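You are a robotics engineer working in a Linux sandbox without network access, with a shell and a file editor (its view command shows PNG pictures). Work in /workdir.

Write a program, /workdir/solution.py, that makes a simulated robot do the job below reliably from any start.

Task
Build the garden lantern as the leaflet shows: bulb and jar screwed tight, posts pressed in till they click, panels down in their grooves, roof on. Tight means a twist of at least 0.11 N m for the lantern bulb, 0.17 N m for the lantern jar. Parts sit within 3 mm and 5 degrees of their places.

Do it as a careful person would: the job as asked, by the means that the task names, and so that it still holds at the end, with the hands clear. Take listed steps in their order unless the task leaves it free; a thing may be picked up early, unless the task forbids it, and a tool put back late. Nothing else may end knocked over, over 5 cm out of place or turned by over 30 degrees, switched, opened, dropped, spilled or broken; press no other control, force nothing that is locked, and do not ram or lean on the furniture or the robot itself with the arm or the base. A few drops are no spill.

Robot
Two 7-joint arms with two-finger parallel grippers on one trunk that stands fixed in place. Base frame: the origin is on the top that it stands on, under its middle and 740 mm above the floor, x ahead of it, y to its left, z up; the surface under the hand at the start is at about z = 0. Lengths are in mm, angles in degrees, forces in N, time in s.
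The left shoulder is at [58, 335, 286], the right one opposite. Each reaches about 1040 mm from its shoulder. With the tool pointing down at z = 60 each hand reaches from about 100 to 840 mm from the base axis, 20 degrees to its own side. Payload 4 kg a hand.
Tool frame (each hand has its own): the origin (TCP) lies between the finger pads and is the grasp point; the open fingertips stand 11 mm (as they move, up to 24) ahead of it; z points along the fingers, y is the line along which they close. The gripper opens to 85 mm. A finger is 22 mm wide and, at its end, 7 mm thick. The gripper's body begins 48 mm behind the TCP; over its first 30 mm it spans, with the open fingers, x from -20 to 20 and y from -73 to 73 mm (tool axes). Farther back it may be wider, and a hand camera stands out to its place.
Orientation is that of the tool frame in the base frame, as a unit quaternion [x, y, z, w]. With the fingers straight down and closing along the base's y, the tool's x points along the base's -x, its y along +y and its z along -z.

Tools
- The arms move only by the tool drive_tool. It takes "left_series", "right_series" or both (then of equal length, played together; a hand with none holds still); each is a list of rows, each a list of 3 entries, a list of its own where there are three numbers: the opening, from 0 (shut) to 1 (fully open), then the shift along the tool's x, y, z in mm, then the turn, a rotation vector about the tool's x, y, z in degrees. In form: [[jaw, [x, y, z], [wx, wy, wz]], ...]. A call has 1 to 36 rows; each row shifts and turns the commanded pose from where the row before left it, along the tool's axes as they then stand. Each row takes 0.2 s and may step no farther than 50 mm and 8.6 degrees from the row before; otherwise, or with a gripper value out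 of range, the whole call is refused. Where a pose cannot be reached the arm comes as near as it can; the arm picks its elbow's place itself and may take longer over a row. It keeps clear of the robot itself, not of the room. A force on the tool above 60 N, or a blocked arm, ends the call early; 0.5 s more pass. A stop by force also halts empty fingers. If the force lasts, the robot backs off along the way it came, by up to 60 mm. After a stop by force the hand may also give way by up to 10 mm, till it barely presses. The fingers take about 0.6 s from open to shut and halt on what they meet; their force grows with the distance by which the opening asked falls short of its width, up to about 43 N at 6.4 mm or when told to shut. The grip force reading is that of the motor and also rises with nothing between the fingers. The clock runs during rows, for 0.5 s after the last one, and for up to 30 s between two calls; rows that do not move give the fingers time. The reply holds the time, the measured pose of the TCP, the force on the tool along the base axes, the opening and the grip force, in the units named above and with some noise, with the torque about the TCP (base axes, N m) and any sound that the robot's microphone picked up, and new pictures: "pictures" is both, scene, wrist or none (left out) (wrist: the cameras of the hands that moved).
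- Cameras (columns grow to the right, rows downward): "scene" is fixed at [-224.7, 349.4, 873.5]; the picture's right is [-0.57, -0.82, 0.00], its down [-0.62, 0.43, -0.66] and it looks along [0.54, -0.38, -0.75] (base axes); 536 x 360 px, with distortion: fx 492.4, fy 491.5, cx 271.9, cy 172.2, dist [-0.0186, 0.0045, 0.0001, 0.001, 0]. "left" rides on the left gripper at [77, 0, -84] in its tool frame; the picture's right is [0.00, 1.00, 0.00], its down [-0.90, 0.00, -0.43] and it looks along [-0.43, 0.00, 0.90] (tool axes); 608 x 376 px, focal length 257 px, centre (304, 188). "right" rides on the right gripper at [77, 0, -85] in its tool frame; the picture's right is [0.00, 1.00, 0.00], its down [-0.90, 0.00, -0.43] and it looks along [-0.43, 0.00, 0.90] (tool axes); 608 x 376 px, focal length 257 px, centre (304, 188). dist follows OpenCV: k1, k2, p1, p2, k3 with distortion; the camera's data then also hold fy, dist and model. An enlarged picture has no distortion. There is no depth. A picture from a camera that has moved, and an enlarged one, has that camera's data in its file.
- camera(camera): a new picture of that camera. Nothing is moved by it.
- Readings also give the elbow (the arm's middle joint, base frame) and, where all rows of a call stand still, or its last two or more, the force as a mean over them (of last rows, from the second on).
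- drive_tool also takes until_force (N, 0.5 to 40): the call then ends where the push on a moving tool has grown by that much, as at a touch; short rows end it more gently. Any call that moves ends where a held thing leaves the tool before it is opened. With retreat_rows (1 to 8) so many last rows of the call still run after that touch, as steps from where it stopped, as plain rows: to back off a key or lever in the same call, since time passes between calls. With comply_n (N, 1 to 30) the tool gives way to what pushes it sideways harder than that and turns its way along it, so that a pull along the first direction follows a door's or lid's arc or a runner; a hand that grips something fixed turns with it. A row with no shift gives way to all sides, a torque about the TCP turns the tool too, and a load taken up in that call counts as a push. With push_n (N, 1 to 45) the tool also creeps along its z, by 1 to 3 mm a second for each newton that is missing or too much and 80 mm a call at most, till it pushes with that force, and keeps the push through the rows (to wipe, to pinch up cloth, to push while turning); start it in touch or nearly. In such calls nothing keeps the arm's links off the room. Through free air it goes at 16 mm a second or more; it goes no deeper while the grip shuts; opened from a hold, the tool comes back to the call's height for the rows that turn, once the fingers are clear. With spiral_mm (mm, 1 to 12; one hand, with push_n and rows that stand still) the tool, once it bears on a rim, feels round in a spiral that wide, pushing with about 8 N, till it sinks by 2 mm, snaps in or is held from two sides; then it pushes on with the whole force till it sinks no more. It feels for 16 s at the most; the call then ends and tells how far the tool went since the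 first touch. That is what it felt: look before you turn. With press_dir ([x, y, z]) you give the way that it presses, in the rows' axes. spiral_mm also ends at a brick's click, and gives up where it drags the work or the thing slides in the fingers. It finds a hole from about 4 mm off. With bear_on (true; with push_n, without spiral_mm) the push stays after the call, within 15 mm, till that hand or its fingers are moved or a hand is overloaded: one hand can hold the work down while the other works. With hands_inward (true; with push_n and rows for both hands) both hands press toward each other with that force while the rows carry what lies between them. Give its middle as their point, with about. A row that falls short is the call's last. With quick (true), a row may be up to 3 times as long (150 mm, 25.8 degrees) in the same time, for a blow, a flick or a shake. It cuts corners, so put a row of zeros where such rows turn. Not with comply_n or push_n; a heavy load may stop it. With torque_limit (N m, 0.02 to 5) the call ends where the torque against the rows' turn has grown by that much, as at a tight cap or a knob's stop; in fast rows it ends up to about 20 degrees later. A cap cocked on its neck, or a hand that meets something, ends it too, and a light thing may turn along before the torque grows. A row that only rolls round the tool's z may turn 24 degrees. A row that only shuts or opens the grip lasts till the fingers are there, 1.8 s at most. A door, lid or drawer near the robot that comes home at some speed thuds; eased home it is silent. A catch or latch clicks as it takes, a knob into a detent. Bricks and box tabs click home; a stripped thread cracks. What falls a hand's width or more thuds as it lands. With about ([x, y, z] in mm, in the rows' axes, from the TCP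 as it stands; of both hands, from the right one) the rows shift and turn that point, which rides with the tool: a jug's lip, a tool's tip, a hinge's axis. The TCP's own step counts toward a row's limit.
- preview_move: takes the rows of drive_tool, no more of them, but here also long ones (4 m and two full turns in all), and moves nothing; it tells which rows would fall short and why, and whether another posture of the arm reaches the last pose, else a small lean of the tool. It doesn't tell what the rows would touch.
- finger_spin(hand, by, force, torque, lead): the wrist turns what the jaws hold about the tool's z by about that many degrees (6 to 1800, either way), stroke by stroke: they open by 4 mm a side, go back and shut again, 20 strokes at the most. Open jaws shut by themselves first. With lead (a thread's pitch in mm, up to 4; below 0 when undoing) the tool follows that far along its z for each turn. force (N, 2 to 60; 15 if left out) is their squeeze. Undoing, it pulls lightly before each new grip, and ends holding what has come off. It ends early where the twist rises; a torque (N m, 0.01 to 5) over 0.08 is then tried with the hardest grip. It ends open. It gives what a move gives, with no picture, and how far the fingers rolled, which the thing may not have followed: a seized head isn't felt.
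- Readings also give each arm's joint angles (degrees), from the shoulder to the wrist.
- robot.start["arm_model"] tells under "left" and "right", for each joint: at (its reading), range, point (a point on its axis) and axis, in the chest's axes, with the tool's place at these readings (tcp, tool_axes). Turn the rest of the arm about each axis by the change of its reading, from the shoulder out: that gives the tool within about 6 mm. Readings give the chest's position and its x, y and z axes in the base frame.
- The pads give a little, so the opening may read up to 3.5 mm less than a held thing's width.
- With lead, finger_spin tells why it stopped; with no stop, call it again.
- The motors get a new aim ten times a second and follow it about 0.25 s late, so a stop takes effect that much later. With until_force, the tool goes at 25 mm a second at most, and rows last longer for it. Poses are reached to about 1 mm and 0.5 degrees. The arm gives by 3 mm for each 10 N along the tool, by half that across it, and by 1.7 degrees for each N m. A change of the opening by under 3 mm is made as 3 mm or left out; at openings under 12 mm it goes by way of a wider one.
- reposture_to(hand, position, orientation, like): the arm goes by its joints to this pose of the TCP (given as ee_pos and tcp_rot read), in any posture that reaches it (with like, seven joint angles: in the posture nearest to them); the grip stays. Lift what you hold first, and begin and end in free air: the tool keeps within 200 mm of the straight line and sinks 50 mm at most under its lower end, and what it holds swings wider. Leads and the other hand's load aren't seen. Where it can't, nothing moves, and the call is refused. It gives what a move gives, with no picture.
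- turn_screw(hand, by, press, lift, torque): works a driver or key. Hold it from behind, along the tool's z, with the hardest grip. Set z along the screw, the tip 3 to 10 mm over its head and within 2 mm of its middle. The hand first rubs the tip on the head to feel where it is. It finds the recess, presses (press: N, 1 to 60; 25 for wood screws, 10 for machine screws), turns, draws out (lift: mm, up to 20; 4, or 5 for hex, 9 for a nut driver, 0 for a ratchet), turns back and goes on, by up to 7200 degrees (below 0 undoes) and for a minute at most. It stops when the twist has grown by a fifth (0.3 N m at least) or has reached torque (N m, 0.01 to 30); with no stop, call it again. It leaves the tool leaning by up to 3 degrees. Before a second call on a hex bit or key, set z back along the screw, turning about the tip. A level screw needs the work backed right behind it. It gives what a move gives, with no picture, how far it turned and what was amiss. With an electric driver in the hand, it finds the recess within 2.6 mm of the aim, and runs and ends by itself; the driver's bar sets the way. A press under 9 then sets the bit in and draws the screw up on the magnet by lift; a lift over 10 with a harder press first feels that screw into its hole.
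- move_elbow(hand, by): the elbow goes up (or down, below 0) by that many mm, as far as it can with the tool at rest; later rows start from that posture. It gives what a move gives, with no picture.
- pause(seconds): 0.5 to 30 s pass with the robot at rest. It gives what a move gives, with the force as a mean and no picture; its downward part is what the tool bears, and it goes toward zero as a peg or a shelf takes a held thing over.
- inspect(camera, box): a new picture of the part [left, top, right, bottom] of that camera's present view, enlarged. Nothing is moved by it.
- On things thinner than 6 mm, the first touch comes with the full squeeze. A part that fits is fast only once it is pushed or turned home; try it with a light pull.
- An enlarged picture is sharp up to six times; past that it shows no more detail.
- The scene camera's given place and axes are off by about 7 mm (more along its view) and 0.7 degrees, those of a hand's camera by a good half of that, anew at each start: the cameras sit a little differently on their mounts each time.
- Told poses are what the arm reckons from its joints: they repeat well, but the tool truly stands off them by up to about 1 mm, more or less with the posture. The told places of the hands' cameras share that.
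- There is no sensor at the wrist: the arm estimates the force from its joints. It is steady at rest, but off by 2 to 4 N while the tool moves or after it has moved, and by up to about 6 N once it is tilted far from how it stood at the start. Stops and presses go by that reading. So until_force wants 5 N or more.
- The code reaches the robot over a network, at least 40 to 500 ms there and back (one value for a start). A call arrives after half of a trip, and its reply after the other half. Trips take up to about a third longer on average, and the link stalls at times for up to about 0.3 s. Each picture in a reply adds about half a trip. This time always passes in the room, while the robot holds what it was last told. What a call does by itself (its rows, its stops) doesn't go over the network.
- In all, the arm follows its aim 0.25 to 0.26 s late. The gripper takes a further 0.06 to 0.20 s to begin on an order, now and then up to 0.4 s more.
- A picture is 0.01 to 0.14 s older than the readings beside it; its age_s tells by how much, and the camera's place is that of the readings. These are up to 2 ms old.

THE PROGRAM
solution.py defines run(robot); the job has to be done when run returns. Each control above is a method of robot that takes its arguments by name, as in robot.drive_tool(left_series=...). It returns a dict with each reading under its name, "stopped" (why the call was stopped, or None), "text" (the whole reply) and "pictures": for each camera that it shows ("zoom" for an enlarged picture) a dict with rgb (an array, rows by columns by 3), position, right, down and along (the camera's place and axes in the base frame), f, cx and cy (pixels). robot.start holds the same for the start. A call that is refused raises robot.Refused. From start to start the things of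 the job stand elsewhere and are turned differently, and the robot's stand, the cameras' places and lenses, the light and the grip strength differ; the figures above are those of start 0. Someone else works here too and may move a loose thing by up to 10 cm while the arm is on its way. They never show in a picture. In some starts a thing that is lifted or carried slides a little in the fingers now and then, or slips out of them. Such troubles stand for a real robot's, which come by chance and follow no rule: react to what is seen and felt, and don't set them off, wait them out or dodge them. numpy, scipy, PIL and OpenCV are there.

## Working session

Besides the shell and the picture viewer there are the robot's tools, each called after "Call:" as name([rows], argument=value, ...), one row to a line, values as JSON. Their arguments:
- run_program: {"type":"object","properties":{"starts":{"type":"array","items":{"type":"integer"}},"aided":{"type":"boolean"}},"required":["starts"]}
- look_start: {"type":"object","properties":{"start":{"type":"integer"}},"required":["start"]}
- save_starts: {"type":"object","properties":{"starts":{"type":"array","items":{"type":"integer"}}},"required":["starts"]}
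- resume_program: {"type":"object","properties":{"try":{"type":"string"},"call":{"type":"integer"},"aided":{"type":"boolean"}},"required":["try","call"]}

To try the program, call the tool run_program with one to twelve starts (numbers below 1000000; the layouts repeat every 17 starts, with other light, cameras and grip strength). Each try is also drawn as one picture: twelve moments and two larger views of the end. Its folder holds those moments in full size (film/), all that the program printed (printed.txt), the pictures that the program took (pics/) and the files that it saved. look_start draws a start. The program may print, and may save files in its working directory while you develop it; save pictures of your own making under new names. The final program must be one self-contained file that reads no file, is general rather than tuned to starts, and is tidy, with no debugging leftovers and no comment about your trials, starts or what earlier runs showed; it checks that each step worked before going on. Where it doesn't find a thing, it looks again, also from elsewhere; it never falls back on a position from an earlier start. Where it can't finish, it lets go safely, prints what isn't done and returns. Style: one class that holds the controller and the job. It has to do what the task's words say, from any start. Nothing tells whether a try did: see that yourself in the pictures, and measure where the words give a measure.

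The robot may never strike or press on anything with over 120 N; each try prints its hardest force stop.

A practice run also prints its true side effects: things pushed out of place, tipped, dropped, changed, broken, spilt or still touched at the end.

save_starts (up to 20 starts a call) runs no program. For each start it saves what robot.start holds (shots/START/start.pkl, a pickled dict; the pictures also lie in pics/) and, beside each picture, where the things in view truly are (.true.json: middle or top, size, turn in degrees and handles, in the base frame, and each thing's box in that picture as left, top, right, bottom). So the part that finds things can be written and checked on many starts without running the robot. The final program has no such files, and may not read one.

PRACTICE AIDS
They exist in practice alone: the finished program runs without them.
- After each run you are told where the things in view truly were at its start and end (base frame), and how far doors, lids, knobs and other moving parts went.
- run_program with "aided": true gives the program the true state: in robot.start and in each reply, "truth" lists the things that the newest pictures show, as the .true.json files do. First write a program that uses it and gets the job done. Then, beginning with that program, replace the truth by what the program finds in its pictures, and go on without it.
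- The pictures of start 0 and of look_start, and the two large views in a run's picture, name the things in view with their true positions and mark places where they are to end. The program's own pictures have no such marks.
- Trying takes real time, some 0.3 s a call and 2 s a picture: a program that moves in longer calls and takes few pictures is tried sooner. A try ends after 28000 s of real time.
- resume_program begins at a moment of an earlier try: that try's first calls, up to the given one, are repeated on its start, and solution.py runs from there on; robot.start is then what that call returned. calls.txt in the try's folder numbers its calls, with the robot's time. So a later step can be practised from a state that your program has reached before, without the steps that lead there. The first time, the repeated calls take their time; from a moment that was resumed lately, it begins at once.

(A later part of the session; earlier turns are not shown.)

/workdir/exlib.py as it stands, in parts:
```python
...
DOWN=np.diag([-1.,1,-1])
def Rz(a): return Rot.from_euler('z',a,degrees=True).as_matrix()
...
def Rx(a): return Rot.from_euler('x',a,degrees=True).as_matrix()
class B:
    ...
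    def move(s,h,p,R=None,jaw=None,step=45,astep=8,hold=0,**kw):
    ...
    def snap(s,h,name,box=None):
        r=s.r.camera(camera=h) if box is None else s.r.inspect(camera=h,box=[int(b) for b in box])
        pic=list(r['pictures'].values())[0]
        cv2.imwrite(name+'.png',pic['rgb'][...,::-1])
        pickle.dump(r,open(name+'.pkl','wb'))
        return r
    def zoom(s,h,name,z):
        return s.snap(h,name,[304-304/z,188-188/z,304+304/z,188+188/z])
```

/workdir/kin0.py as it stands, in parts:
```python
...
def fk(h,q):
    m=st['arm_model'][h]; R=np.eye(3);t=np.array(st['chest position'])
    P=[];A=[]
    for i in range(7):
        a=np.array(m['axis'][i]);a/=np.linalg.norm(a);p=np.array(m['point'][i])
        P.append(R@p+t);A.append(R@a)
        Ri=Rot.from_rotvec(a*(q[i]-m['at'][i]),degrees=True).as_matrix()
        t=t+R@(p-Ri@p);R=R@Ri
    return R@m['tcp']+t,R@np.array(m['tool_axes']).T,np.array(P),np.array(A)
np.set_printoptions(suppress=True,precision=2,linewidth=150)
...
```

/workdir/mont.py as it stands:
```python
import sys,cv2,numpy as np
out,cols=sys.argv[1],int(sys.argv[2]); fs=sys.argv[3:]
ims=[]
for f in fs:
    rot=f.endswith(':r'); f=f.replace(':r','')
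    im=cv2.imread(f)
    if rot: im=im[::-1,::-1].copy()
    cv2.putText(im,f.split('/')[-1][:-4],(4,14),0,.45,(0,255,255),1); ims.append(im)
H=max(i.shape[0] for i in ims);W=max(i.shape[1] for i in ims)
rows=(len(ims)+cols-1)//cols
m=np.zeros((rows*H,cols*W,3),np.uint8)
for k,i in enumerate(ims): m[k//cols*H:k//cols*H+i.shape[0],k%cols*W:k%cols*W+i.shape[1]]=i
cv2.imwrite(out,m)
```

```bash
cd /workdir; cat > e2.py <<'E'
def run(robot):
    b=B(robot)
    def show(tag,r,h='left'):
        b.last=r
        print(tag,r['clock'],r[h+'_ee_pos'],r[h+'_tcp_rot'],r[h+'_contact_force'],r[h+'_grip_width'],r[h+'_finger_force'],r[h+'_joint angles'],r['stopped'],'| rt %.1f'%(time.time()-t0))
    t0=time.time()
    Z=[1,[0,0,0],[0,0,0]]
    show('start',robot.start)
    show('mv',robot.drive_tool(left_series=[[1,[30,10,-20],[0,0,0]]]*4))
    show('p',robot.pause(seconds=0.5));show('p',robot.pause(seconds=0.5));show('p',robot.pause(seconds=2))
    show('z',robot.drive_tool(left_series=[Z]))
    show('z',robot.drive_tool(left_series=[Z]))
    for i in range(4): show('0.3',robot.drive_tool(left_series=[[1,[.3,.3,.3],[0,0,0]]]))
    for i in range(4): show('-0.3',robot.drive_tool(left_series=[[1,[-.3,-.3,-.3],[0,0,0]]]))
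    for i in range(2):
        show('mv+',robot.drive_tool(left_series=[[1,[0,40,0],[0,0,0]]]*2))
        show('mv-',robot.drive_tool(left_series=[[1,[0,-40,0],[0,0,0]]]*2))
    for i in range(2):
        show('mv+h',robot.drive_tool(left_series=[[1,[0,40,0],[0,0,0]]]*2+[Z]*3))
        show('mv-h',robot.drive_tool(left_series=[[1,[0,-40,0],[0,0,0]]]*2+[Z]*3))
    q=Rot.from_matrix(DOWN).as_quat().tolist()
    r=robot.reposture_to(hand='left',position=[350,150,300],orientation=q); show('rp',r); print(r['text'])
    show('p',robot.pause(seconds=1))
    r=robot.reposture_to(hand='left',position=[350,150,300],orientation=q,like=[30,10,0,100,0,70,120]); show('rp',r)
    show('p',robot.pause(seconds=1))
    r=robot.reposture_to(hand='left',position=[350,100,300],orientation=q,like=[-40,45,-90,100,45,90,150]); show('rp',r)
    show('z',robot.drive_tool(left_series=[Z]))
    print(robot.preview_move(left_series=[[1,[0,0,0],[0,0,-90]],[1,[0,-600,0],[0,0,0]]]))
    # right looks at left gripper
    R=Rx(65)@Rz(90)@DOWN
    a=R@np.array([-.43,0,.903]); c=np.array([340,100,370])-a*330
    r=robot.reposture_to(hand='right',position=(c-R@np.array([77,0,-84.])).tolist(),orientation=Rot.from_matrix(R).as_quat().tolist()); show('rp',r,'right')
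    show('p',robot.pause(seconds=1),'right')
    b.zoom('right','g0',1.6)
    b.snap('left','f85')
    for j in(0.6,0.35,0.2,0):
        show('jaw',robot.drive_tool(left_series=[[j,[0,0,0],[0,0,0]]])); b.snap('left','f%d'%(j*85))
    b.zoom('right','g1',1.6)
    b.jaw['left']=0
    b.move('left',None,Rz(-90)@DOWN,hold=3)
    b.zoom('right','g2',1.6)
    b.move('left',None,None,jaw=.4,hold=3)
    b.zoom('right','g3',1.6)
    b.move('left',None,None,jaw=.7,hold=3)
    b.zoom('right','g4',1.6)
    b.move('left',None,None,jaw=1,hold=3)
    b.zoom('right','g5',1.6)
    print(b.last['text'])
E
cat exlib.py e2.py > solution.py
```

```text
(no output)
```

Call:
run_program(starts=[0], aided=true)

```text
start 0: the program ran to its end; ended at 62 s after 50 calls; force stops 0; side effects: none; picture: runs/004_start0/film.png
truly, at the start (base frame, mm): lantern plinth middle [330.0, -36.0, 40.0], turned 95.0 degrees; pierced panel middle [241.0, 244.0, 65.0], turned -95.0 degrees; pierced panel middle [301.0, 239.0, 65.0], turned -95.0 degrees; pierced panel middle [361.0, 234.0, 65.0], turned -95.0 degrees; pierced panel middle [420.0, 229.0, 65.0], turned -95.0 degrees; lantern roof middle [423.0, -386.0, 44.0], turned -106.0 degrees; lantern bulb middle [191.0, 93.0, 25.0], turned -166.0 degrees; lantern jar middle [336.0, 131.0, 35.0], turned 51.0 degrees; grooved post middle [218.0, -244.0, 77.0], turned -88.0 degrees; grooved post middle [220.0, -298.0, 77.0], turned -88.0 degrees; grooved post middle [222.0, -352.0, 77.0], turned -88.0 degrees; grooved post middle [224.0, -406.0, 77.0], turned -88.0 degrees; lantern leaflet middle [601.0, -68.0, 133.0], turned -91.0 degrees; panel board middle [327.0, 192.0, 16.0], turned -95.0 degrees; post board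 middle [316.0, -322.0, 14.0], turned -88.0 degrees
truly, at the end (base frame, mm): lantern plinth middle [330.0, -36.0, 40.0], turned 95.0 degrees; pierced panel middle [241.0, 244.0, 65.0], turned -95.0 degrees; pierced panel middle [301.0, 239.0, 65.0], turned -95.0 degrees; pierced panel middle [361.0, 234.0, 65.0], turned -95.0 degrees; pierced panel middle [420.0, 229.0, 65.0], turned -95.0 degrees; lantern roof middle [423.0, -386.0, 44.0], turned -106.0 degrees; lantern bulb middle [191.0, 93.0, 25.0], turned -166.0 degrees; lantern jar middle [336.0, 131.0, 35.0], turned 51.0 degrees; grooved post middle [218.0, -244.0, 77.0], turned -88.0 degrees; grooved post middle [220.0, -298.0, 77.0], turned -88.0 degrees; grooved post middle [222.0, -352.0, 77.0], turned -88.0 degrees; grooved post middle [224.0, -406.0, 77.0], turned -88.0 degrees; panel board middle [327.0, 192.0, 16.0], turned -95.0 degrees; lantern leaflet middle [601.0, -68.0, 133.0], turned -91.0 degrees; post board middle [316.0, -322.0, 14.0], turned -88.0 degrees
, 'yaw': -95.0, 'tilt': 0, 'foot_top_z': [0.0, 31.0]}, {'name': 'post board', 'centre': [316.0, -322.0, 14.0], 'size': [220.0, 280.0, 28.0], 'yaw': -88.0, 'tilt': 0, 'foot_top_z': [0.0, 28.0]}], 'pictures': {}}
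rp 46.1 [339.2, -121.3, 401.3] [-0.595, 0.598, 0.38, 0.38] [1.8, 0.8, 0.7] 85.0 0.0 [-23.2, 3.8, -8.9, 119.9, -61.2, 86.9, -54.2] None | rt 27.8
p 47.7 [339.2, -121.3, 401.2] [-0.595, 0.597, 0.381, 0.38] [1.8, 0.8, 0.7] 85.0 0.1 [-23.2, 3.9, -8.9, 119.8, -61.2, 86.9, -54.2] None | rt 28.9
jaw 49.1 [350.0, 99.9, 299.6] [-0.001, 1.0, 0.001, -0.001] [1.4, 1.7, 0.2] 51.1 0.1 [-8.7, 19.1, -62.5, 95.9, 17.4, 75.7, 123.0] None | rt 30.7
jaw 50.4 [349.9, 99.9, 299.6] [-0.001, 1.0, 0.001, -0.001] [1.4, 1.8, 0.2] 29.0 0.1 [-8.7, 19.1, -62.5, 95.9, 17.4, 75.7, 123.0] None | rt 31.9
jaw 51.6 [349.9, 99.9, 299.6] [-0.001, 1.0, 0.001, -0.001] [1.3, 1.8, 0.2] 17.1 0.0 [-8.7, 19.1, -62.5, 95.9, 17.4, 75.7, 123.0] None | rt 33.1
jaw 52.9 [349.9, 99.9, 299.6] [-0.001, 1.0, 0.001, -0.001] [1.3, 1.7, 0.2] 0.0 30.7 [-8.7, 19.1, -62.5, 95.9, 17.4, 75.7, 123.0] None | rt 34.8
left t 56.7 to [349.9  99.9 299.6] err [0.2 0.4 0.2] [-0.2 -0.2 -0.2] F [0.1, 0.1, 1.4] w 0.0 q [-11.4, 52.2, -108.1, 96.2, 49.9, 100.0, 175.4] None
left t 58.5 to [350.1 100.3 299.8] err [-0.1  0.   0. ] [0. 0. 0.] F [0.1, 0.1, 1.4] w 33.9 q [-11.4, 52.1, -108.1, 96.2, 49.9, 100.0, 175.4] None
left t 60.2 to [350.  100.3 299.8] err [ 0.1  0.  -0.1] [0. 0. 0.] F [0.0, 0.1, 1.3] w 59.8 q [-11.4, 52.1, -108.1, 96.2, 49.9, 100.0, 175.4] None
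left t 61.9 to [350.1 100.3 299.7] err [0.  0.1 0. ] [0. 0. 0.] F [0.1, 0.1, 1.3] w 84.7 q [-11.4, 52.1, -108.0, 96.2, 49.9, 100.0, 175.4] None
clock: 61.9
left_ee_pos: [350.1, 100.4, 299.7]
left_tcp_rot: [0.708, 0.706, 0.0, 0.002]
left_contact_force: [0.1, 0.1, 1.3]
left_mean force: [0.05, 0.1, 1.33]
left_torque: [0.02, 0.13, -0.14]
left_grip_width: 84.7
left_finger_force: 0.0
left_joint angles: [-11.4, 52.1, -108.0, 96.2, 49.9, 100.0, 175.4]
left_elbow: [378.9, 409.1, 548.8]
right_ee_pos: [339.2, -121.3, 401.2]
right_tcp_rot: [-0.595, 0.597, 0.381, 0.38]
right_contact_force: [1.7, 0.8, 0.7]
right_mean force: [1.73, 0.89, 0.72]
right_torque: [-0.17, 0.3, 0.21]
right_grip_width: 85.0
right_finger_force: 0.0
right_joint angles: [-23.2, 3.9, -8.9, 119.8, -61.2, 86.9, -54.2]
right_elbow: [82.9, -345.9, 705.9]
left joints allow a turn about the tool's z of: [10.0, -360.0]
chest position: [0.1, -0.0, 285.8]
chest axes: [[1.0, 0.0, 0.0], [0.0, 1.0, 0.0], [0.0, 0.0, 1.0]]
```

```bash
cd /workdir; cut -c1-420 runs/004_start0/printed.txt | head -52; cd runs/004_start0; python ../../mont.py ../../v/a.png 3 g0.png:r g1.png:r g2.png:r g3.png:r g4.png:r g5.png:r f51.png f17.png f0.png
```

```text
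start 0.0 [498.2, 215.6, 260.8] [0.0, 1.0, 0.0, -0.001] [0.0, 0.0, 0.0] 85.0 0.0 [-18.8, 31.5, -54.1, 86.4, 25.9, 75.4, 142.2] None | rt 0.0
mv 1.4 [378.0, 255.9, 340.8] [0.0, 1.0, 0.0, 0.002] [0.7, 0.4, 0.5] 85.0 0.0 [-44.9, 7.7, -64.6, 96.6, 7.1, 79.9, 159.2] None | rt 0.8
p 2.4 [378.5, 255.7, 340.9] [0.0, 1.0, 0.0, -0.001] [0.6, 0.5, 0.2] 85.0 0.1 [-44.4, 8.2, -64.6, 96.3, 7.4, 80.3, 158.8] None | rt 1.4
p 3.5 [378.5, 255.7, 340.9] [0.0, 1.0, 0.0, 0.0] [0.6, 0.5, 0.2] 85.0 0.1 [-44.4, 8.1, -64.6, 96.4, 7.4, 80.2, 158.8] None | rt 2.0
p 6.0 [378.5, 255.7, 340.9] [0.0, 1.0, 0.0, 0.0] [0.6, 0.6, 0.3] 85.0 0.1 [-44.4, 8.1, -64.6, 96.4, 7.4, 80.2, 158.8] None | rt 3.3
z 6.8 [378.5, 255.7, 340.9] [0.0, 1.0, 0.0, -0.001] [0.6, 0.5, 0.3] 85.0 0.0 [-44.4, 8.1, -64.6, 96.4, 7.4, 80.2, 158.8] None | rt 4.1
z 7.6 [378.5, 255.7, 340.9] [0.0, 1.0, 0.0, -0.001] [0.7, 0.6, 0.3] 85.0 0.1 [-44.4, 8.1, -64.6, 96.4, 7.4, 80.2, 158.8] None | rt 4.5
0.3 8.3 [378.5, 255.7, 340.9] [0.0, 1.0, 0.0, -0.001] [0.7, 0.5, 0.3] 85.0 0.2 [-44.4, 8.1, -64.6, 96.4, 7.4, 80.2, 158.8] None | rt 5.0
0.3 9.1 [377.7, 256.5, 339.8] [0.0, 1.0, 0.0, -0.001] [0.3, 0.8, 0.4] 85.0 0.1 [-44.7, 8.0, -64.6, 96.7, 7.2, 80.0, 159.1] None | rt 5.4
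0.3 9.8 [377.7, 256.4, 339.9] [0.0, 1.0, 0.0, 0.0] [0.3, 0.8, 0.4] 85.0 0.1 [-44.7, 8.0, -64.5, 96.7, 7.3, 80.0, 159.1] None | rt 5.9
0.3 10.6 [376.9, 256.9, 339.8] [0.0, 1.0, 0.0, -0.001] [0.1, 0.4, 0.1] 85.0 0.1 [-45.0, 7.7, -64.6, 96.8, 7.0, 80.0, 159.4] None | rt 6.4
-0.3 11.4 [377.6, 256.2, 340.0] [0.0, 1.0, 0.0, -0.001] [-0.1, 0.7, -0.3] 85.0 0.1 [-44.7, 8.0, -64.5, 96.7, 7.2, 80.0, 159.1] None | rt 6.8
-0.3 12.1 [377.6, 256.3, 339.9] [0.0, 1.0, 0.0, -0.001] [0.0, 0.7, -0.3] 85.0 0.0 [-44.7, 7.9, -64.5, 96.7, 7.2, 80.0, 159.1] None | rt 7.5
-0.3 12.9 [378.0, 255.9, 340.4] [0.0, 1.0, 0.0, -0.001] [0.2, 0.9, -0.6] 85.0 0.1 [-44.5, 8.1, -64.5, 96.5, 7.3, 80.1, 159.0] None | rt 8.0
-0.3 13.7 [377.9, 256.2, 340.5] [0.0, 1.0, 0.0, 0.0] [0.2, 0.8, -0.6] 85.0 0.0 [-44.5, 8.0, -64.5, 96.5, 7.3, 80.1, 159.0] None | rt 8.4
mv+ 14.7 [378.4, 335.7, 340.5] [0.0, 1.0, -0.002, 0.0] [0.8, -0.4, -0.4] 85.0 0.1 [-61.0, 5.9, -64.6, 97.6, 5.2, 79.9, 175.6] None | rt 9.0
mv- 15.6 [378.3, 255.1, 341.2] [0.0, 1.0, 0.002, -0.001] [0.1, 0.9, -0.2] 85.0 0.0 [-45.6, 8.9, -67.0, 96.2, 8.5, 80.5, 157.4] None | rt 9.5
mv+ 16.8 [378.5, 335.8, 340.8] [0.0, 1.0, -0.002, 0.0] [-0.2, 0.2, -0.3] 85.0 0.1 [-60.1, 5.8, -63.6, 97.6, 5.1, 79.9, 175.7] None | rt 10.1
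mv- 17.7 [377.6, 255.4, 340.5] [0.0, 1.0, 0.002, -0.001] [-0.1, 1.1, -0.3] 85.0 0.0 [-45.4, 8.6, -66.4, 96.4, 8.1, 80.4, 157.9] None | rt 11.0
mv+h 19.3 [378.4, 336.0, 340.9] [0.0, 1.0, 0.0, 0.0] [-0.5, 0.2, 0.8] 85.0 0.1 [-61.8, 6.2, -65.8, 97.6, 5.7, 80.0, 175.1] None | rt 11.9
mv-h 20.8 [378.3, 255.6, 340.6] [0.0, 1.0, 0.0, -0.001] [0.4, 1.0, -1.6] 85.0 0.0 [-46.7, 9.0, -68.0, 96.4, 8.5, 80.3, 157.5] None | rt 12.7
mv+h 22.4 [378.1, 335.9, 340.5] [0.0, 1.0, 0.0, 0.0] [-1.3, 0.8, 0.9] 85.0 0.1 [-61.2, 6.0, -65.0, 97.7, 5.4, 79.9, 175.4] None | rt 13.6
mv-h 24.0 [378.2, 255.5, 340.4] [0.0, 1.0, 0.0, -0.001] [0.6, 0.4, -0.4] 85.0 0.1 [-46.3, 8.9, -67.4, 96.5, 8.3, 80.2, 157.8] None | rt 14.8
rp 26.0 [349.7, 149.8, 300.1] [0.001, 1.0, 0.001, -0.001] [1.2, 0.4, -0.1] 85.0 0.0 [-22.8, 15.1, -67.5, 100.4, 14.4, 74.3, 132.1] None | rt 15.9
clock: 26.0
left_ee_pos: [349.7, 149.8, 300.1]
left_tcp_rot: [0.001, 1.0, 0.001, -0.001]
left_contact_force: [1.2, 0.4, -0.1]
left_torque: [-0.2, 0.42, -0.17]
left_grip_width: 85.0
left_finger_force: 0.0
left_joint angles: [-22.8, 15.1, -67.5, 100.4, 14.4, 74.3, 132.1]
left_elbow: [151.9, 379.1, 694.0]
right_ee_pos: [488.0, -239.6, 281.1]
right_tcp_rot: [0.0, 1.0, 0.001, 0.001]
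right_contact_force: [0.1, 0.1, -0.1]
right_torque: [-0.01, 0.02, 0.02]
right_grip_width: 85.0
right_finger_force: 0.1
right_joint angles: [-30.4, 37.2, -74.2, 86.7, 35.9, 83.1, 135.0]
right_elbow: [270.1, -464.9, 625.1]
chest position: [0.1, -0.0, 285.8]
chest axes: [[1.0, 0.0, 0.0], [0.0, 1.0, 0.0], [0.0, 0.0, 1.0]]
p 27.5 [349.9, 149.9, 300.2] [0.0, 1.0, 0.0, -0.001] [1.2, 0.5, -0.1] 85.0 0.1 [-22.9, 15.1, -67.5, 100.4, 14.4, 74.2, 132.2] None | rt 16.7
rp 30.6 [349.6, 149.7, 300.2] [-0.002, 1.0, 0.002, -0.001] [-0.2, 1.2, -1.4] 85.0 0.1 [15.4, 6.6, -18.3, 101.3, 2.3, 72.6, 145.5] None | rt 18.1
p 32.2 [349.6, 149.7, 300.0] [-0.002, 1.0, 0.002, -0.001] [-0.3, 1.2, -1.4] 85.0 0.1 [15.4, 6.6, -18.3, 101.3, 2.3, 72.6, 145.5] None | rt 19.0
rp 35.1 [350.1, 100.0, 299.8] [-0.001, 1.0, 0.0, -0.001] [1.3, 1.8, 0.2] 85.0 0.0 [-8.8, 19.1, -62.6, 96.0, 17.4, 75.7, 123.0] None | rt 20.7
z 35.9 [349.9, 100.0, 299.6] [-0.001, 1.0, 0.0, -0.001] [1.3, 1.8, 0.3] 85.0 0.0 [-8.7, 19.1, -62.5, 96.0, 17.4, 75.7, 123.0] None | rt 21.5
{'stopped': None, 'text': 'left hand would fall short: row 2 (row 2: joint 4 at its end (1 is at the shoulder); short by 271.0 mm and 0.0 degrees; no clear posture reaches the last pose from here)', 'left hand would fall short': 'row 2 (row 2: joint 4 at its end (1 is at the shoulder); short by 271.0 mm and 0.0 degrees; no clear posture reaches the last pose from here)', 'truth': [{'name': 'lantern plinth', 'centre':
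rp 46.1 [339.2, -121.3, 401.3] [-0.595, 0.598, 0.38, 0.38] [1.8, 0.8, 0.7] 85.0 0.0 [-23.2, 3.8, -8.9, 119.9, -61.2, 86.9, -54.2] None | rt 27.8
p 47.7 [339.2, -121.3, 401.2] [-0.595, 0.597, 0.381, 0.38] [1.8, 0.8, 0.7] 85.0 0.1 [-23.2, 3.9, -8.9, 119.8, -61.2, 86.9, -54.2] None | rt 28.9
jaw 49.1 [350.0, 99.9, 299.6] [-0.001, 1.0, 0.001, -0.001] [1.4, 1.7, 0.2] 51.1 0.1 [-8.7, 19.1, -62.5, 95.9, 17.4, 75.7, 123.0] None | rt 30.7
```

View /workdir/v/a.png

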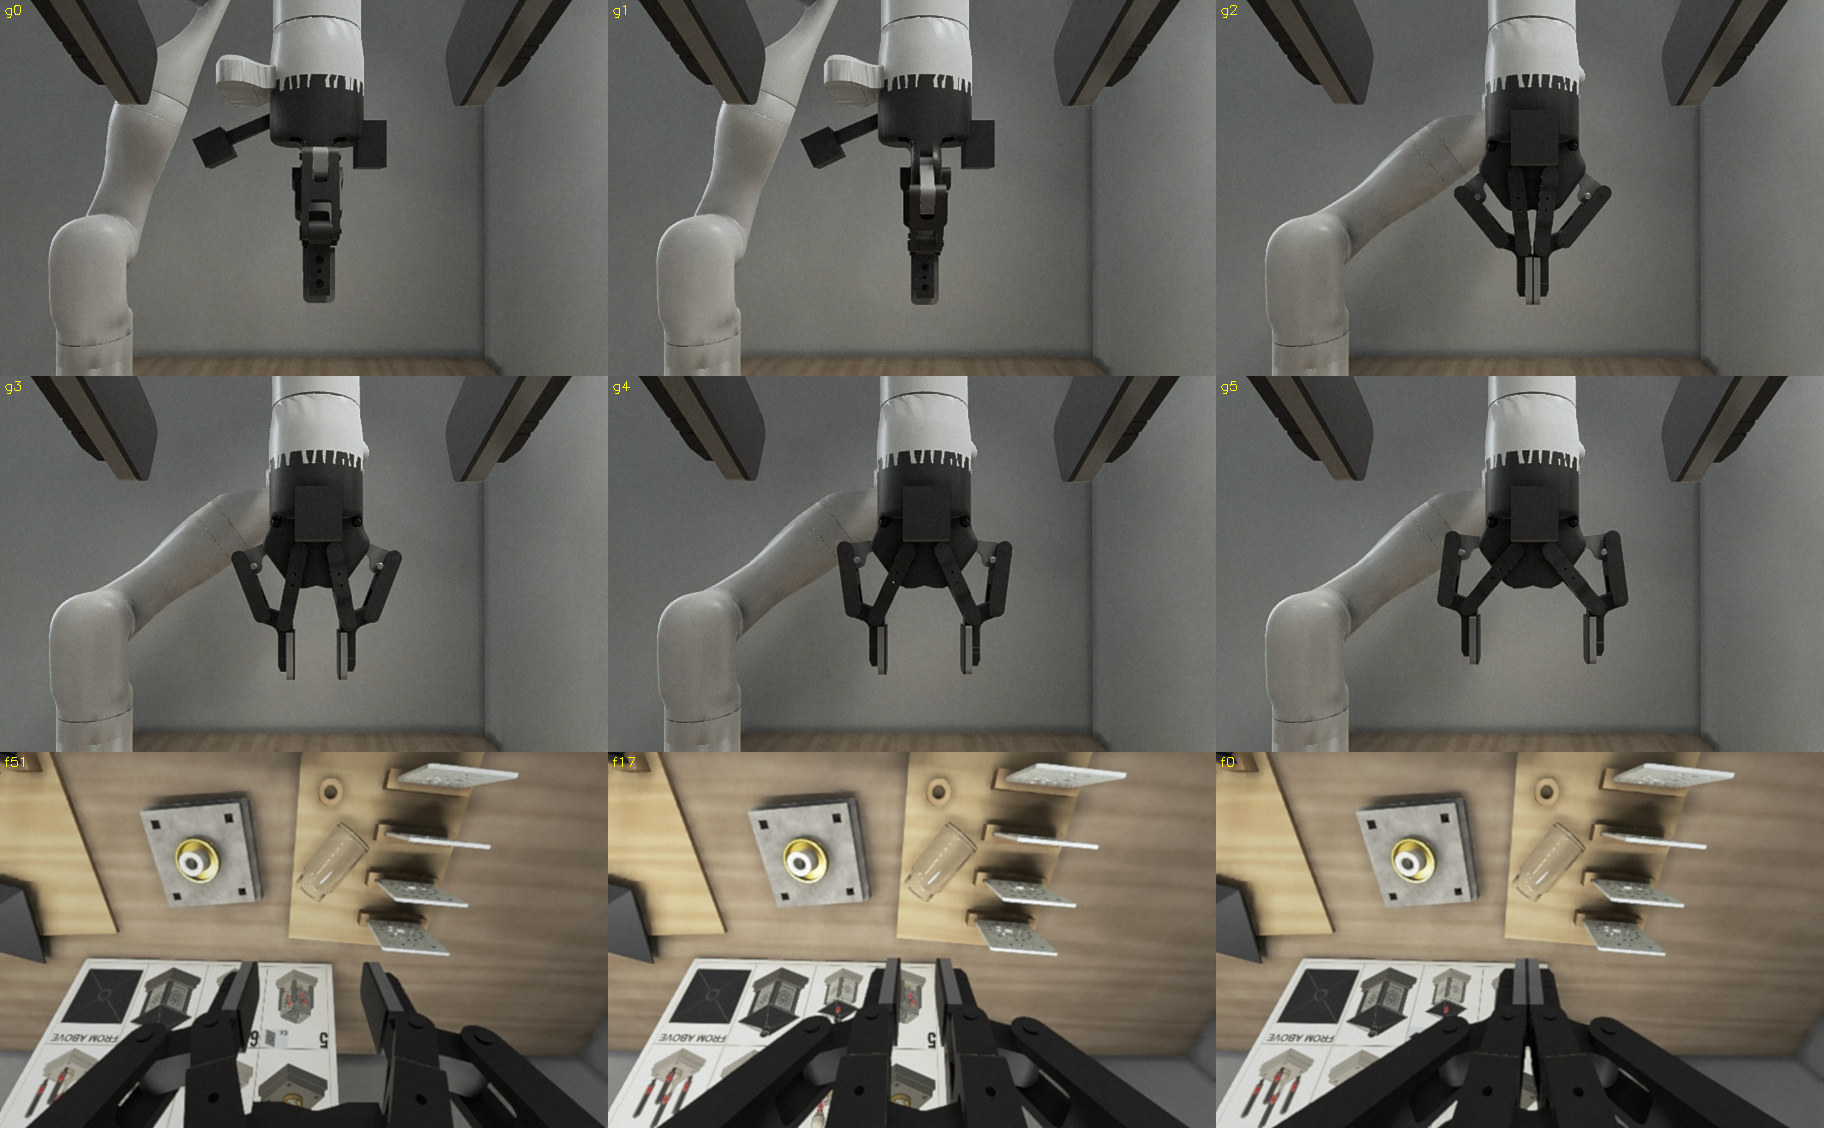

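```bash
cd /workdir; cat > dv.py <<'E'
import pickle,numpy as np,cv2
np.set_printoptions(suppress=True,precision=2,linewidth=170)
def load(f):
    r=pickle.load(open(f,'rb')); return list(r['pictures'].values())[0]
def proj(pic,P):
    d=np.asarray(P,float)-pic['position']; z=d@pic['along']
    return np.stack([pic['cx']+pic['f']*(d@pic['right'])/z,pic['cy']+pic['f']*(d@pic['down'])/z],-1)
def ortho(pic,o,u,v,ur,vr,s=3,grid=10,gamma=1):
    U,V=np.meshgrid(np.arange(ur[0],ur[1],1/s),np.arange(vr[0],vr[1],1/s))
    P=np.array(o,float)+U[...,None]*np.array(u,float)+V[...,None]*np.array(v,float)
    q=(proj(pic,P)-.5).astype(np.float32)
    im=cv2.remap(pic['rgb'][...,::-1],q[...,0],q[...,1],cv2.INTER_CUBIC)
    im=(255*(im/255)**gamma).astype(np.uint8)
    ov=im.copy()
    for a in range(int(np.ceil(ur[0]/grid))*grid,ur[1],grid):
        x=int((a-ur[0])*s); cv2.line(ov,(x,0),(x,9999),(255,255,0) if a%(grid*5) else (0,0,255),1)
    for a in range(int(np.ceil(vr[0]/grid))*grid,vr[1],grid):
        x=int((a-vr[0])*s); cv2.line(ov,(0,x),(9999,x),(255,255,0) if a%(grid*5) else (0,0,255),1)
    im=cv2.addWeighted(im,.75,ov,.25,0)
    for a in range(int(np.ceil(ur[0]/grid/2))*grid*2,ur[1],grid*2): cv2.putText(im,str(a),(int((a-ur[0])*s)-8,10),0,.35,(0,255,255))
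    for a in range(int(np.ceil(vr[0]/grid/2))*grid*2,vr[1],grid*2): cv2.putText(im,str(a),(0,int((a-vr[0])*s)+4),0,.35,(0,255,255))
    return im
E
python -c "
from dv import *
o=[350,100,299.6];d='runs/004_start0/'
a=[ortho(load(d+'g1.pkl'),o,[-1,0,0],[0,0,-1],(-70,110),(-220,40),gamma=.6)]
for g in '235': a.append(ortho(load(d+f'g{g}.pkl'),o,[-1,0,0],[0,0,-1],(-20,90),(-220,40),gamma=.6))
cv2.imwrite('v/a.png',np.hstack(a))
"
```

```text
(no output)
```

View /workdir/v/a.png

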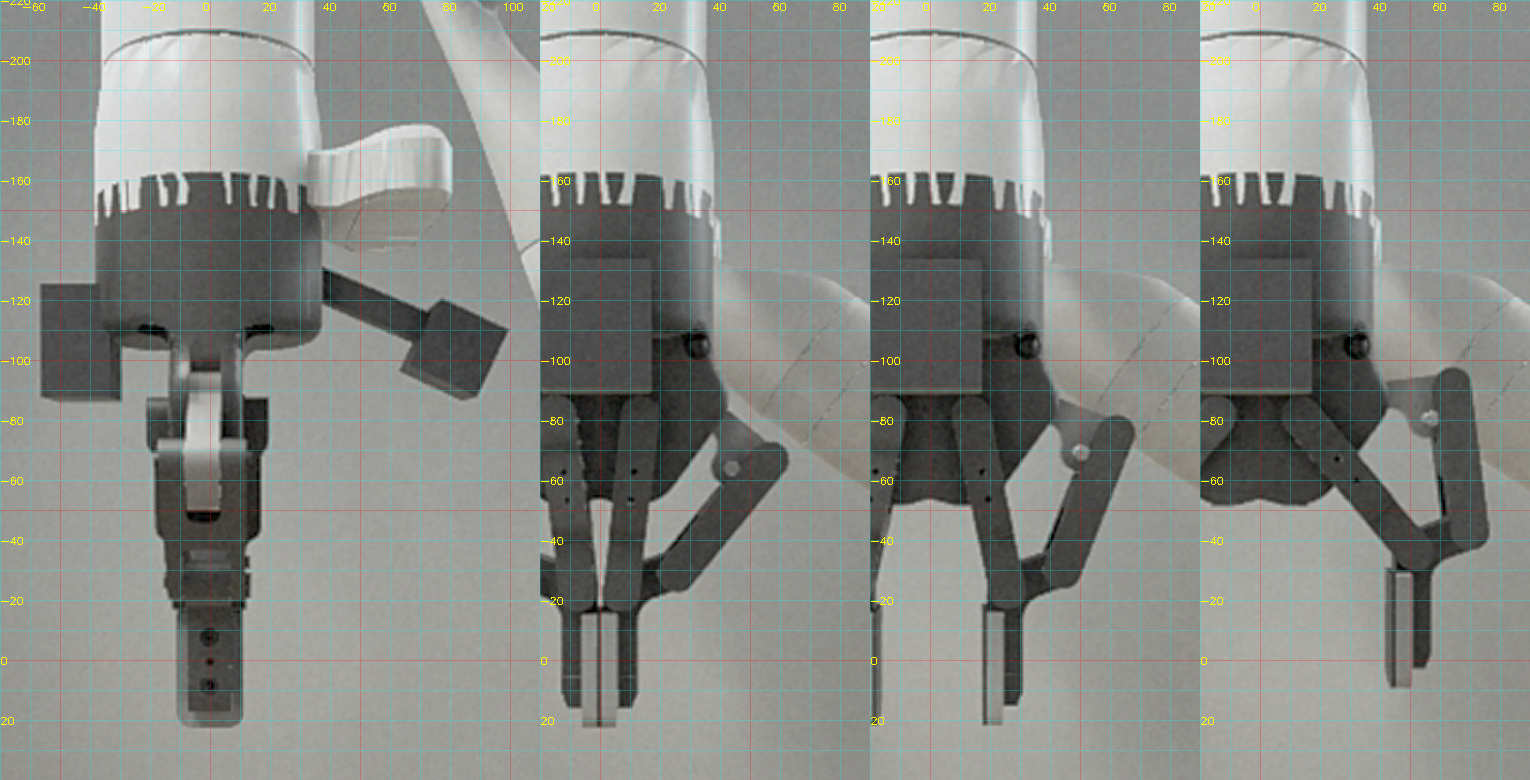

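```bash
mkdir -p /workdir/src; cd /workdir/src; cat > a_head.py <<'E'
"""Builds the garden lantern with two arms. Lengths in mm, angles in degrees, poses as 4 x 4 matrices."""
from types import SimpleNamespace as Record

import cv2
import numpy as np
from scipy import ndimage
from scipy.spatial.transform import Rotation

HANDS = ("left", "right")
OTHER = {"left": "right", "right": "left"}
SIDE = {"left": 1, "right": -1}
X, Y, Z = np.eye(3)
FULL_OPEN = 85.0


def shift(x=0.0, y=0.0, z=0.0):
    pose = np.eye(4)
    pose[:3, 3] = x, y, z
    return pose


def turn(axis, degrees):
    pose = np.eye(4)
    pose[:3, :3] = Rotation.from_rotvec(np.multiply(axis, degrees), degrees=True).as_matrix()
    return pose


def unit(v):
    return v / np.maximum(np.linalg.norm(v, axis=-1, keepdims=True), 1e-9)


def frame(origin, z, x):
    """The pose at origin with this z axis and its x axis as near to x as can be."""
    pose = shift(*origin)
    pose[:3, 2] = unit(np.asarray(z, float))
    pose[:3, 1] = unit(np.cross(pose[:3, 2], x))
    pose[:3, 0] = np.cross(pose[:3, 1], pose[:3, 2])
    return pose


def inverse(pose):
    return np.linalg.inv(pose)


def apply(pose, points):
    return np.asarray(points, float) @ pose[:3, :3].T + pose[:3, 3]


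def rotvec(pose):
    return Rotation.from_matrix(pose[..., :3, :3]).as_rotvec(degrees=True)


def gap(a, b):
    """Distance and angle between two poses."""
    return np.linalg.norm(a[:3, 3] - b[:3, 3]), np.linalg.norm(rotvec(inverse(a) @ b))


def between(a, b, step, angle):
    """Evenly spaced poses on the straight way from a (left out) to b."""
    far, turned = gap(a, b)
    count = int(max(1, np.ceil(far / step), np.ceil(turned / angle)))
    spin = rotvec(inverse(a) @ b)
    return [shift(*(b[:3, 3] - a[:3, 3]) * s) @ a @ turn(spin, s) for s in np.arange(1, count + 1) / count]


def grid(*axes):
    return np.stack(np.meshgrid(*axes, indexing="ij"), -1).reshape(-1, len(axes)).astype(float)


DOWN = turn(Y, 180)
E
cat > c_arm.py <<'E'


class LanternBuilder:
    def __init__(self, robot):
        self.robot = robot
        self.now = dict(robot.start)
        self.aim = {hand: self.pose(hand) for hand in HANDS}
        self.opening = {hand: FULL_OPEN for hand in HANDS}
        self.held = {hand: None for hand in HANDS}
        self.mount = {hand: np.eye(4) for hand in HANDS}
        self.things = []
        self.random = np.random.default_rng(0)

    # ---------------------------------------------------------------- readings

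    def call(self, control, **arguments):
        reply = getattr(self.robot, control)(**arguments)
        self.now.update(reply)
        return reply

    def pose(self, hand):
        pose = shift(*self.now[hand + "_ee_pos"])
        pose[:3, :3] = Rotation.from_quat(self.now[hand + "_tcp_rot"]).as_matrix()
        return pose

    def joints(self, hand):
        return np.array(self.now[hand + "_joint angles"], float)

    def width(self, hand):
        return float(self.now[hand + "_grip_width"])

    def force(self, hand):
        return np.array(self.now[hand + "_contact_force"], float)

    # ---------------------------------------------------------------- arm model

    def forward(self, hand, postures):
        """Tool poses, joint places and joint axes for a batch of postures."""
        model = self.robot.start["arm_model"][hand]
        chest = shift(*self.robot.start["chest position"])
        chain = np.tile(chest, (len(postures), 1, 1))
        angles = np.radians(postures - model["at"])
        points, axes = [], []
        for point, axis, angle in zip(np.array(model["point"]), unit(np.array(model["axis"])), angles.T):
            points.append(chain[:, :3, :3] @ point + chain[:, :3, 3])
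            axes.append(chain[:, :3, :3] @ axis)
            twist = np.zeros((4, 4))
            twist[:3, :3] = np.cross(np.eye(3), axis)
            twist[:3, 3] = -twist[:3, :3] @ point
            angle = angle[:, None, None]
            chain = chain @ (np.eye(4) + np.sin(angle) * twist + (1 - np.cos(angle)) * (twist @ twist))
        tool = frame(model["tcp"], model["tool_axes"][2], model["tool_axes"][0])
        return chain @ tool, np.stack(points, 1), np.stack(axes, 1)

    def step_toward(self, hand, postures, goal, damping=1e-5):
        """One least-motion step toward a tool pose, as the controller takes it, and the error before it."""
        tool, points, axes = self.forward(hand, postures)
        jacobian = np.concatenate([np.cross(axes, tool[:, None, :3, 3] - points) / 1000, axes], 2)
        error = np.hstack([(goal[:3, 3] - tool[:, :3, 3]) / 1000,
                           np.radians(rotvec(goal[:3, :3] @ tool[:, :3, :3].transpose(0, 2, 1)))])
        square = jacobian.transpose(0, 2, 1) @ jacobian + damping * np.eye(6)
        change = np.degrees(jacobian @ np.linalg.solve(square, error[..., None]))[..., 0]
        change /= np.maximum(1, np.abs(change).max(1, keepdims=True) / 30)
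        return postures + change, np.linalg.norm(error, axis=1)

    def limits(self, hand):
        return np.array(self.robot.start["arm_model"][hand]["range"], float).T

    def postures_for(self, hand, goal, count=120):
        """Postures that put the tool at a pose."""
        low, high = self.limits(hand)
        postures = self.random.uniform(low + 20, high - 20, (count, 7))
        postures[:, 1] *= 0.6
        postures[:count // 3] = self.joints(hand) + self.random.normal(0, 25, (count // 3, 7))
        for damping in [1e-2] * 12 + [1e-4] * 12:
            postures, error = self.step_toward(hand, postures, goal, damping)
            postures = np.clip((postures + 180) % 360 - 180, low + 4, high - 4)
        return postures[error < 1e-3]

    def follow(self, hand, postures, poses):
        """How postures go on along straight moves through poses: the tracks and their room to the joint ends."""
        low, high = self.limits(hand)
        track, room = [postures], np.full(len(postures), np.inf)
        for a, b in zip(poses, poses[1:]):
            for pose in between(a, b, 20, 6):
                for _ in range(2):
                    postures, error = self.step_toward(hand, postures, pose)
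                room[(error > 0.015) | (np.abs(postures - track[-1]).max(1) > 16)] = -1
                track.append(postures)
        track = np.array(track)
        return track, np.minimum(room, np.minimum(track - low, high - track).min((0, 2)))

    # ---------------------------------------------------------------- clearance

    @staticmethod
    def fingertip(width):
        """How far the fingertips stand ahead of the TCP at an opening."""
        return np.sqrt(57.15 ** 2 - (width / 2 - 5) ** 2) - 32.7

    def hand_balls(self, width):
        """The hand as balls (x, y, z, radius) in the tool frame."""
        half, tip = width / 2, self.fingertip(width)
        outer = np.linspace([half + 23, tip - 53], [57 + width / 10, -65 - width * 0.29], 5)
        inner = np.linspace([half + 8, tip - 49], [13, -80], 5)
        finger = np.vstack([grid([-7.5, 0, 7.5], [half + 3.5], tip - np.array([3, 10, 18, 26, 34]), [4]),
                            grid([-3, 3], [half + 9], tip - np.array([10, 19, 28, 37]), [5]),
                            [[x, y, z, 8] for x in (-10, 10) for y, z in np.vstack([outer, inner])],
                            [[0, 12, -65, 17], [0, 26, -84, 18], [56, 28, -151, 21]]])
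        body = [[0, 0, -125, 43], [0, 0, -160, 42], [0, 0, -195, 41], [-42, 0, -95, 19], [-42, 0, -112, 19],
                [81, 0, -99, 20], [55, 0, -116, 12], [56, 0, -151, 21]]
        return np.vstack([finger, finger * [1, -1, 1, 1], body])

    def load_balls(self, hand):
        thing = self.held[hand]
        if thing is None:
            return np.zeros((0, 4))
        balls = SHAPES[thing.kind].balls
        return np.column_stack([apply(thing.in_hand, balls[:, :3]), balls[:, 3]])

    @staticmethod
    def arm_balls(tool, points):
        """Centres of balls of 50 mm radius along column (4), upper arm (7), forearm (6) and wrist (2)."""
        foot = points[:, 0] * [1, 1, 0]
        flange = tool[:, :3, 3] - 230 * tool[:, :3, 2]
        corners = [foot, points[:, 1], points[:, 3], points[:, 5], flange]
        return np.concatenate([np.linspace(a, b, count + 1, axis=1)[:, 1:]
                               for a, b, count in zip(corners, corners[1:], (4, 7, 6, 2))], 1)

    def distance(self, points, skip=(), table=True):
        """Distance from points to the nearest thing that stands in the room."""
        nearest = points[..., 2].copy() if table else np.full(points.shape[:-1], np.inf)
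        for thing in self.things:
            if any(thing is other for other in (*skip, *self.held.values())):
                continue
            for place, half, is_round in SHAPES[thing.kind].solids:
                local = np.abs(apply(inverse(thing.pose @ place), points))
                if is_round:
                    local[..., 0], local[..., 1] = np.hypot(local[..., 0], local[..., 1]), 0
                a, b, c = np.moveaxis(local - half, -1, 0)
                outside = np.sqrt(np.maximum(a, 0) ** 2 + np.maximum(b, 0) ** 2 + np.maximum(c, 0) ** 2)
                nearest = np.minimum(nearest, outside + np.minimum(np.maximum(a, np.maximum(b, c)), 0))
        return nearest

    def hand_clearance(self, poses, balls, skip=(), table=True):
        poses = np.asarray(poses)
        centres = balls[:, :3] @ poses[:, :3, :3].transpose(0, 2, 1) + poses[:, None, :3, 3]
        return (self.distance(centres, skip, table) - balls[:, 3]).min(1)

    def clearance(self, hand, postures, with_hand=True):
        """Room round an arm: to the things, to the other arm and to itself."""
        def apart(a, a_radii, b, b_radii):
            square = (a ** 2).sum(-1)[..., None] + (b ** 2).sum(-1)[..., None, :] - 2 * a @ np.swapaxes(b, -1, -2)
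            return (np.sqrt(np.abs(square)) - np.reshape(a_radii, (-1, 1)) - b_radii).min((1, 2))

        other = OTHER[hand]
        tool, points, _ = self.forward(other, self.joints(other)[None])
        theirs = np.vstack([self.hand_balls(self.width(other)), self.load_balls(other)])
        centres = np.vstack([self.arm_balls(tool, points)[0], apply(tool[0], theirs[:, :3])])
        radii = np.r_[np.full(19, 65.0), theirs[:, 3]]
        tool, points, _ = self.forward(hand, postures)
        arm = self.arm_balls(tool, points)
        mine = np.vstack([self.hand_balls(self.width(hand)), self.load_balls(hand)])
        placed = mine[:, :3] @ tool[:, :3, :3].transpose(0, 2, 1) + tool[:, None, :3, 3]
        room = [self.distance(arm[:, 4:]).min(1) - 50, apart(arm[:, 4:], 50, centres, radii),
                apart(placed, mine[:, 3], arm[:, :10], 55)]
        if with_hand:
            room += [self.hand_clearance(tool, mine), apart(placed, mine[:, 3], centres, radii)]
        return np.min(room, 0)

    # ---------------------------------------------------------------- moves

    def rate_postures(self, hand, postures, poses):
        """The cost of beginning straight moves through poses in each posture; infinite where they fail."""
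        track, room = self.follow(hand, postures, poses)
        cost = np.full(len(postures), np.inf)
        usable = np.flatnonzero(room > 3)
        if len(usable):
            track = track[np.unique(np.linspace(0, len(track) - 1, 5).astype(int))][:, usable]
            free = self.clearance(hand, track.reshape(-1, 7), with_hand=False).reshape(len(track), -1).min(0)
            elbow = self.forward(hand, track[-1])[1][:, 3]
            cost[usable] = (np.where(free > 12, 0, np.inf) + 2 * np.maximum(0, 60 - free)
                            + 6 * np.maximum(0, 20 - room[usable])
                            + 0.4 * np.maximum(0, 300 - SIDE[hand] * elbow[:, 1])
                            + 0.4 * np.maximum(0, 500 - elbow[:, 2]))
        return cost

    def choose_postures(self, hand, poses):
        """Postures for poses[0] from which straight moves lead through the others, best first, with their costs."""
        postures = self.postures_for(hand, poses[0])
        if not len(postures):
            return postures, np.zeros(0)
        cost = self.rate_postures(hand, postures, poses) + 0.3 * np.linalg.norm(postures - self.joints(hand), axis=1)
        order = np.argsort(cost)[:np.isfinite(cost).sum()]
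        return postures[order], cost[order]

    def route(self, hand, goal):
        """Corners of a clear way in joint space to a posture, or None."""
        start = self.joints(hand)
        ends = self.clearance(hand, np.array([start, goal])) - 3

        def clear(a, b):
            way = np.linspace(a, b, int(np.abs(b - a).max() / 3) + 2)
            need = np.minimum(ends[0] + 0.3 * np.abs(way - start).max(1), ends[1] + 0.3 * np.abs(way - goal).max(1))
            need = np.minimum(need, 35)
            return all((self.clearance(hand, way[part]) >= need[part]).all() for part in (np.s_[::5], np.s_[:]))

        if clear(start, goal):
            return [goal]
        low, high = self.limits(hand)
        spread = np.linspace(8, 60, 300)[:, None] * self.random.normal(size=(300, 7))
        vias = np.clip(start + (goal - start) * self.random.uniform(0, 1, (300, 1)) + spread, low + 8, high - 8)
        for via in vias[self.clearance(hand, vias) > 50][:80]:
            if clear(start, via) and clear(via, goal):
                return [via, goal]
        return None

    def travel(self, hand, *poses):
        """Goes through free air to poses[0], in a posture fit for straight moves through the other poses."""
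        postures, costs = self.choose_postures(hand, poses)
        track, room = self.follow(hand, self.joints(hand)[None], [self.pose(hand), poses[0]])
        if room[0] > 3 and self.rate_postures(hand, track[-1], poses)[0] < min(costs, default=1e3) + 40:
            free = self.clearance(hand, track[:, 0])
            if free.min() >= min(25, free[0] - 2, free[-1] - 2):
                self.line(hand, poses[0])
                if gap(self.pose(hand), poses[0])[0] < 5:
                    return
        for goal in postures[:6]:
            corners = self.route(hand, goal)
            if corners and all(self.swing(hand, corner) for corner in corners):
                self.line(hand, poses[0])
                return
        raise RuntimeError(f"the {hand} hand finds no way to {poses[0][:3, 3].round()}")

    def swing(self, hand, goal):
        """Moves by the joints to a posture; tells whether it got there."""
        start = self.joints(hand)
        way = np.linspace(start, goal, int(np.abs(goal - start).max() / 50) + 2)[1:]
        for posture, pose in zip(way, self.forward(hand, way)[0]):
            try:
                self.call("reposture_to", hand=hand, position=pose[:3, 3].tolist(), like=posture.tolist(),
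                          orientation=Rotation.from_matrix(pose[:3, :3]).as_quat().tolist())
            except self.robot.Refused:
                return False
            self.aim[hand] = pose
            print('   swing', hand, (self.joints(hand) - posture).round(), self.now['stopped'])  #DBG
            if self.now["stopped"] or np.abs(self.joints(hand) - posture).max() > 25:
                self.aim[hand] = self.pose(hand)
                return False
        return True

    def rows(self, hand, poses, step, angle):
        rows, last = [], self.aim[hand]
        for goal in poses:
            for pose in between(last, goal, step, angle):
                change = inverse(last) @ pose
                rows.append([self.opening[hand] / FULL_OPEN, change[:3, 3].tolist(), rotvec(change).tolist()])
                last = pose
        return rows

    def line(self, hand, *poses, step=35.0, angle=7.0, rest=2, **options):
        """Straight moves through poses, then rows at rest; returns why the move was stopped, or None."""
        rows = self.rows(hand, poses + poses[-1:] * rest, step, angle)
        for first in range(0, len(rows), 36):
            self.call("drive_tool", **{hand + "_series": rows[first:first + 36]}, **options)
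            if self.now["stopped"]:
                break
        far, turned = gap(self.pose(hand), poses[-1])
        on_course = not self.now["stopped"] and not {"push_n", "comply_n"} & set(options) and far < 15 and turned < 4
        self.aim[hand] = poses[-1] if on_course else self.pose(hand)
        return self.now["stopped"]

    def grip(self, hand, opening):
        self.opening[hand] = float(np.clip(opening, 0, FULL_OPEN))
        self.line(hand, self.aim[hand], rest=1)
        return self.width(hand)
E
cat > b_shapes.py <<'E'


def block(x, y, z0, z1, place=np.eye(4)):
    return place @ shift(z=(z0 + z1) / 2), np.array([x / 2, y / 2, (z1 - z0) / 2]), False


def drum(diameter, z0, z1, place=np.eye(4)):
    return block(diameter, diameter, z0, z1, place)[:2] + (True,)


SHAPES = {
    "mast": Record(solids=[drum(110, 0, 130), drum(90, 0, 900, shift(-40, 0, 80) @ turn(Y, -10))]),
    "unseen": Record(solids=[block(700, 1400, 0, 150, shift(450)), block(300, 1400, 0, 270, shift(700))]),
    "wall": Record(solids=[block(100, 3000, 0, 2000, shift(830))]),
}
E
cd ..; cat > build.sh <<'E'
#!/bin/bash
# usage: build.sh tail.py  -> solution.py with debugging lines kept
cd /workdir; cat src/[a-y]_*.py "$@" > solution.py; python -m py_compile solution.py
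E
chmod +x build.sh; cat > e3.py <<'E'

import pickle,time
CAM=frame([77,0,-84],[-.43,0,.903],Y)
def snap(b,h,name,box=None):
    r=b.robot.camera(camera=h) if box is None else b.robot.inspect(camera=h,box=[int(v) for v in box])
    r['now']={k:v for k,v in b.now.items() if k not in('pictures','arm_model')}
    pickle.dump(r,open(name+'.pkl','wb'))
    cv2.imwrite(name+'.png',list(r['pictures'].values())[0]['rgb'][...,::-1])
def zoom(b,h,name,z,v=188):
    snap(b,h,name,[304-304/z,v-188/z,304+304/z,v+188/z])
def look(b,h,target,dist,az,tilt):
    # tool pose whose camera sees target at row ~120
    R=turn(Z,az)@turn(Y,10-tilt)@DOWN
    ray=(R@CAM)[:3,:3]@unit(np.array([0,-68/257,1]))
    T=shift(*(np.array(target)-ray*dist-(R@CAM)[:3,3]))@R
    t=time.time()
    b.travel(h,T)
    print(h,az,tilt,T[:3,3].round(),'err',(b.pose(h)-T)[:3,3].round(1),rotvec(inverse(T)@b.pose(h)).round(1),b.joints(h),b.now['clock'],'rt %.1f'%(time.time()-t))
def run(robot):
    b=LanternBuilder(robot)
    b.things=[Record(kind=k,pose=np.eye(4)) for k in('mast','unseen','wall')]
    for h in HANDS: b.travel(h,shift(330,SIDE[h]*330,380)@DOWN)
    k=0
    for h in HANDS:
        for az,tilt,d in[(0,0,300),(0,30,330),(90,30,330),(-90,30,330),(-SIDE[h]*170,15,320),(-SIDE[h]*60,50,330)]:
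            look(b,h,[330,-36,45],d,az,tilt); zoom(b,h,f'p{k}',2.6,120);k+=1
        b.travel(h,shift(330,SIDE[h]*330,380)@DOWN)
        for w in(85,50,20):
            b.grip(h,w); snap(b,h,f'f{h}{w}',[150,170,458,360])
        b.grip(h,85)
    h='right'
    look(b,h,[220,-298,143],190,0,0); zoom(b,h,'po0',6,120)
    look(b,h,[220,-298,143],190,-135,35); zoom(b,h,'po1',6,120)
    look(b,h,[220,-298,80],300,-135,35); zoom(b,h,'po2',3,120)
    look(b,h,[423,-386,44],300,-90,60); zoom(b,h,'ro0',3,120)
    look(b,h,[423,-386,44],300,0,0); zoom(b,h,'ro1',2,120)
    b.travel(h,shift(330,SIDE[h]*330,380)@DOWN)
    h='left'
    look(b,h,[241,244,65],300,0,25); zoom(b,h,'pa0',3.5,120)
    look(b,h,[336,131,35],300,-39,0); zoom(b,h,'ja0',5,120)
    look(b,h,[191,93,25],300,-76,0); zoom(b,h,'bu0',6,120)
    look(b,h,[600,-68,130],450,-80,60); snap(b,h,'le0')
    look(b,h,[0,0,100],400,-135,45); snap(b,h,'ma0')
E
./build.sh e3.py
```

```text
(no output)
```

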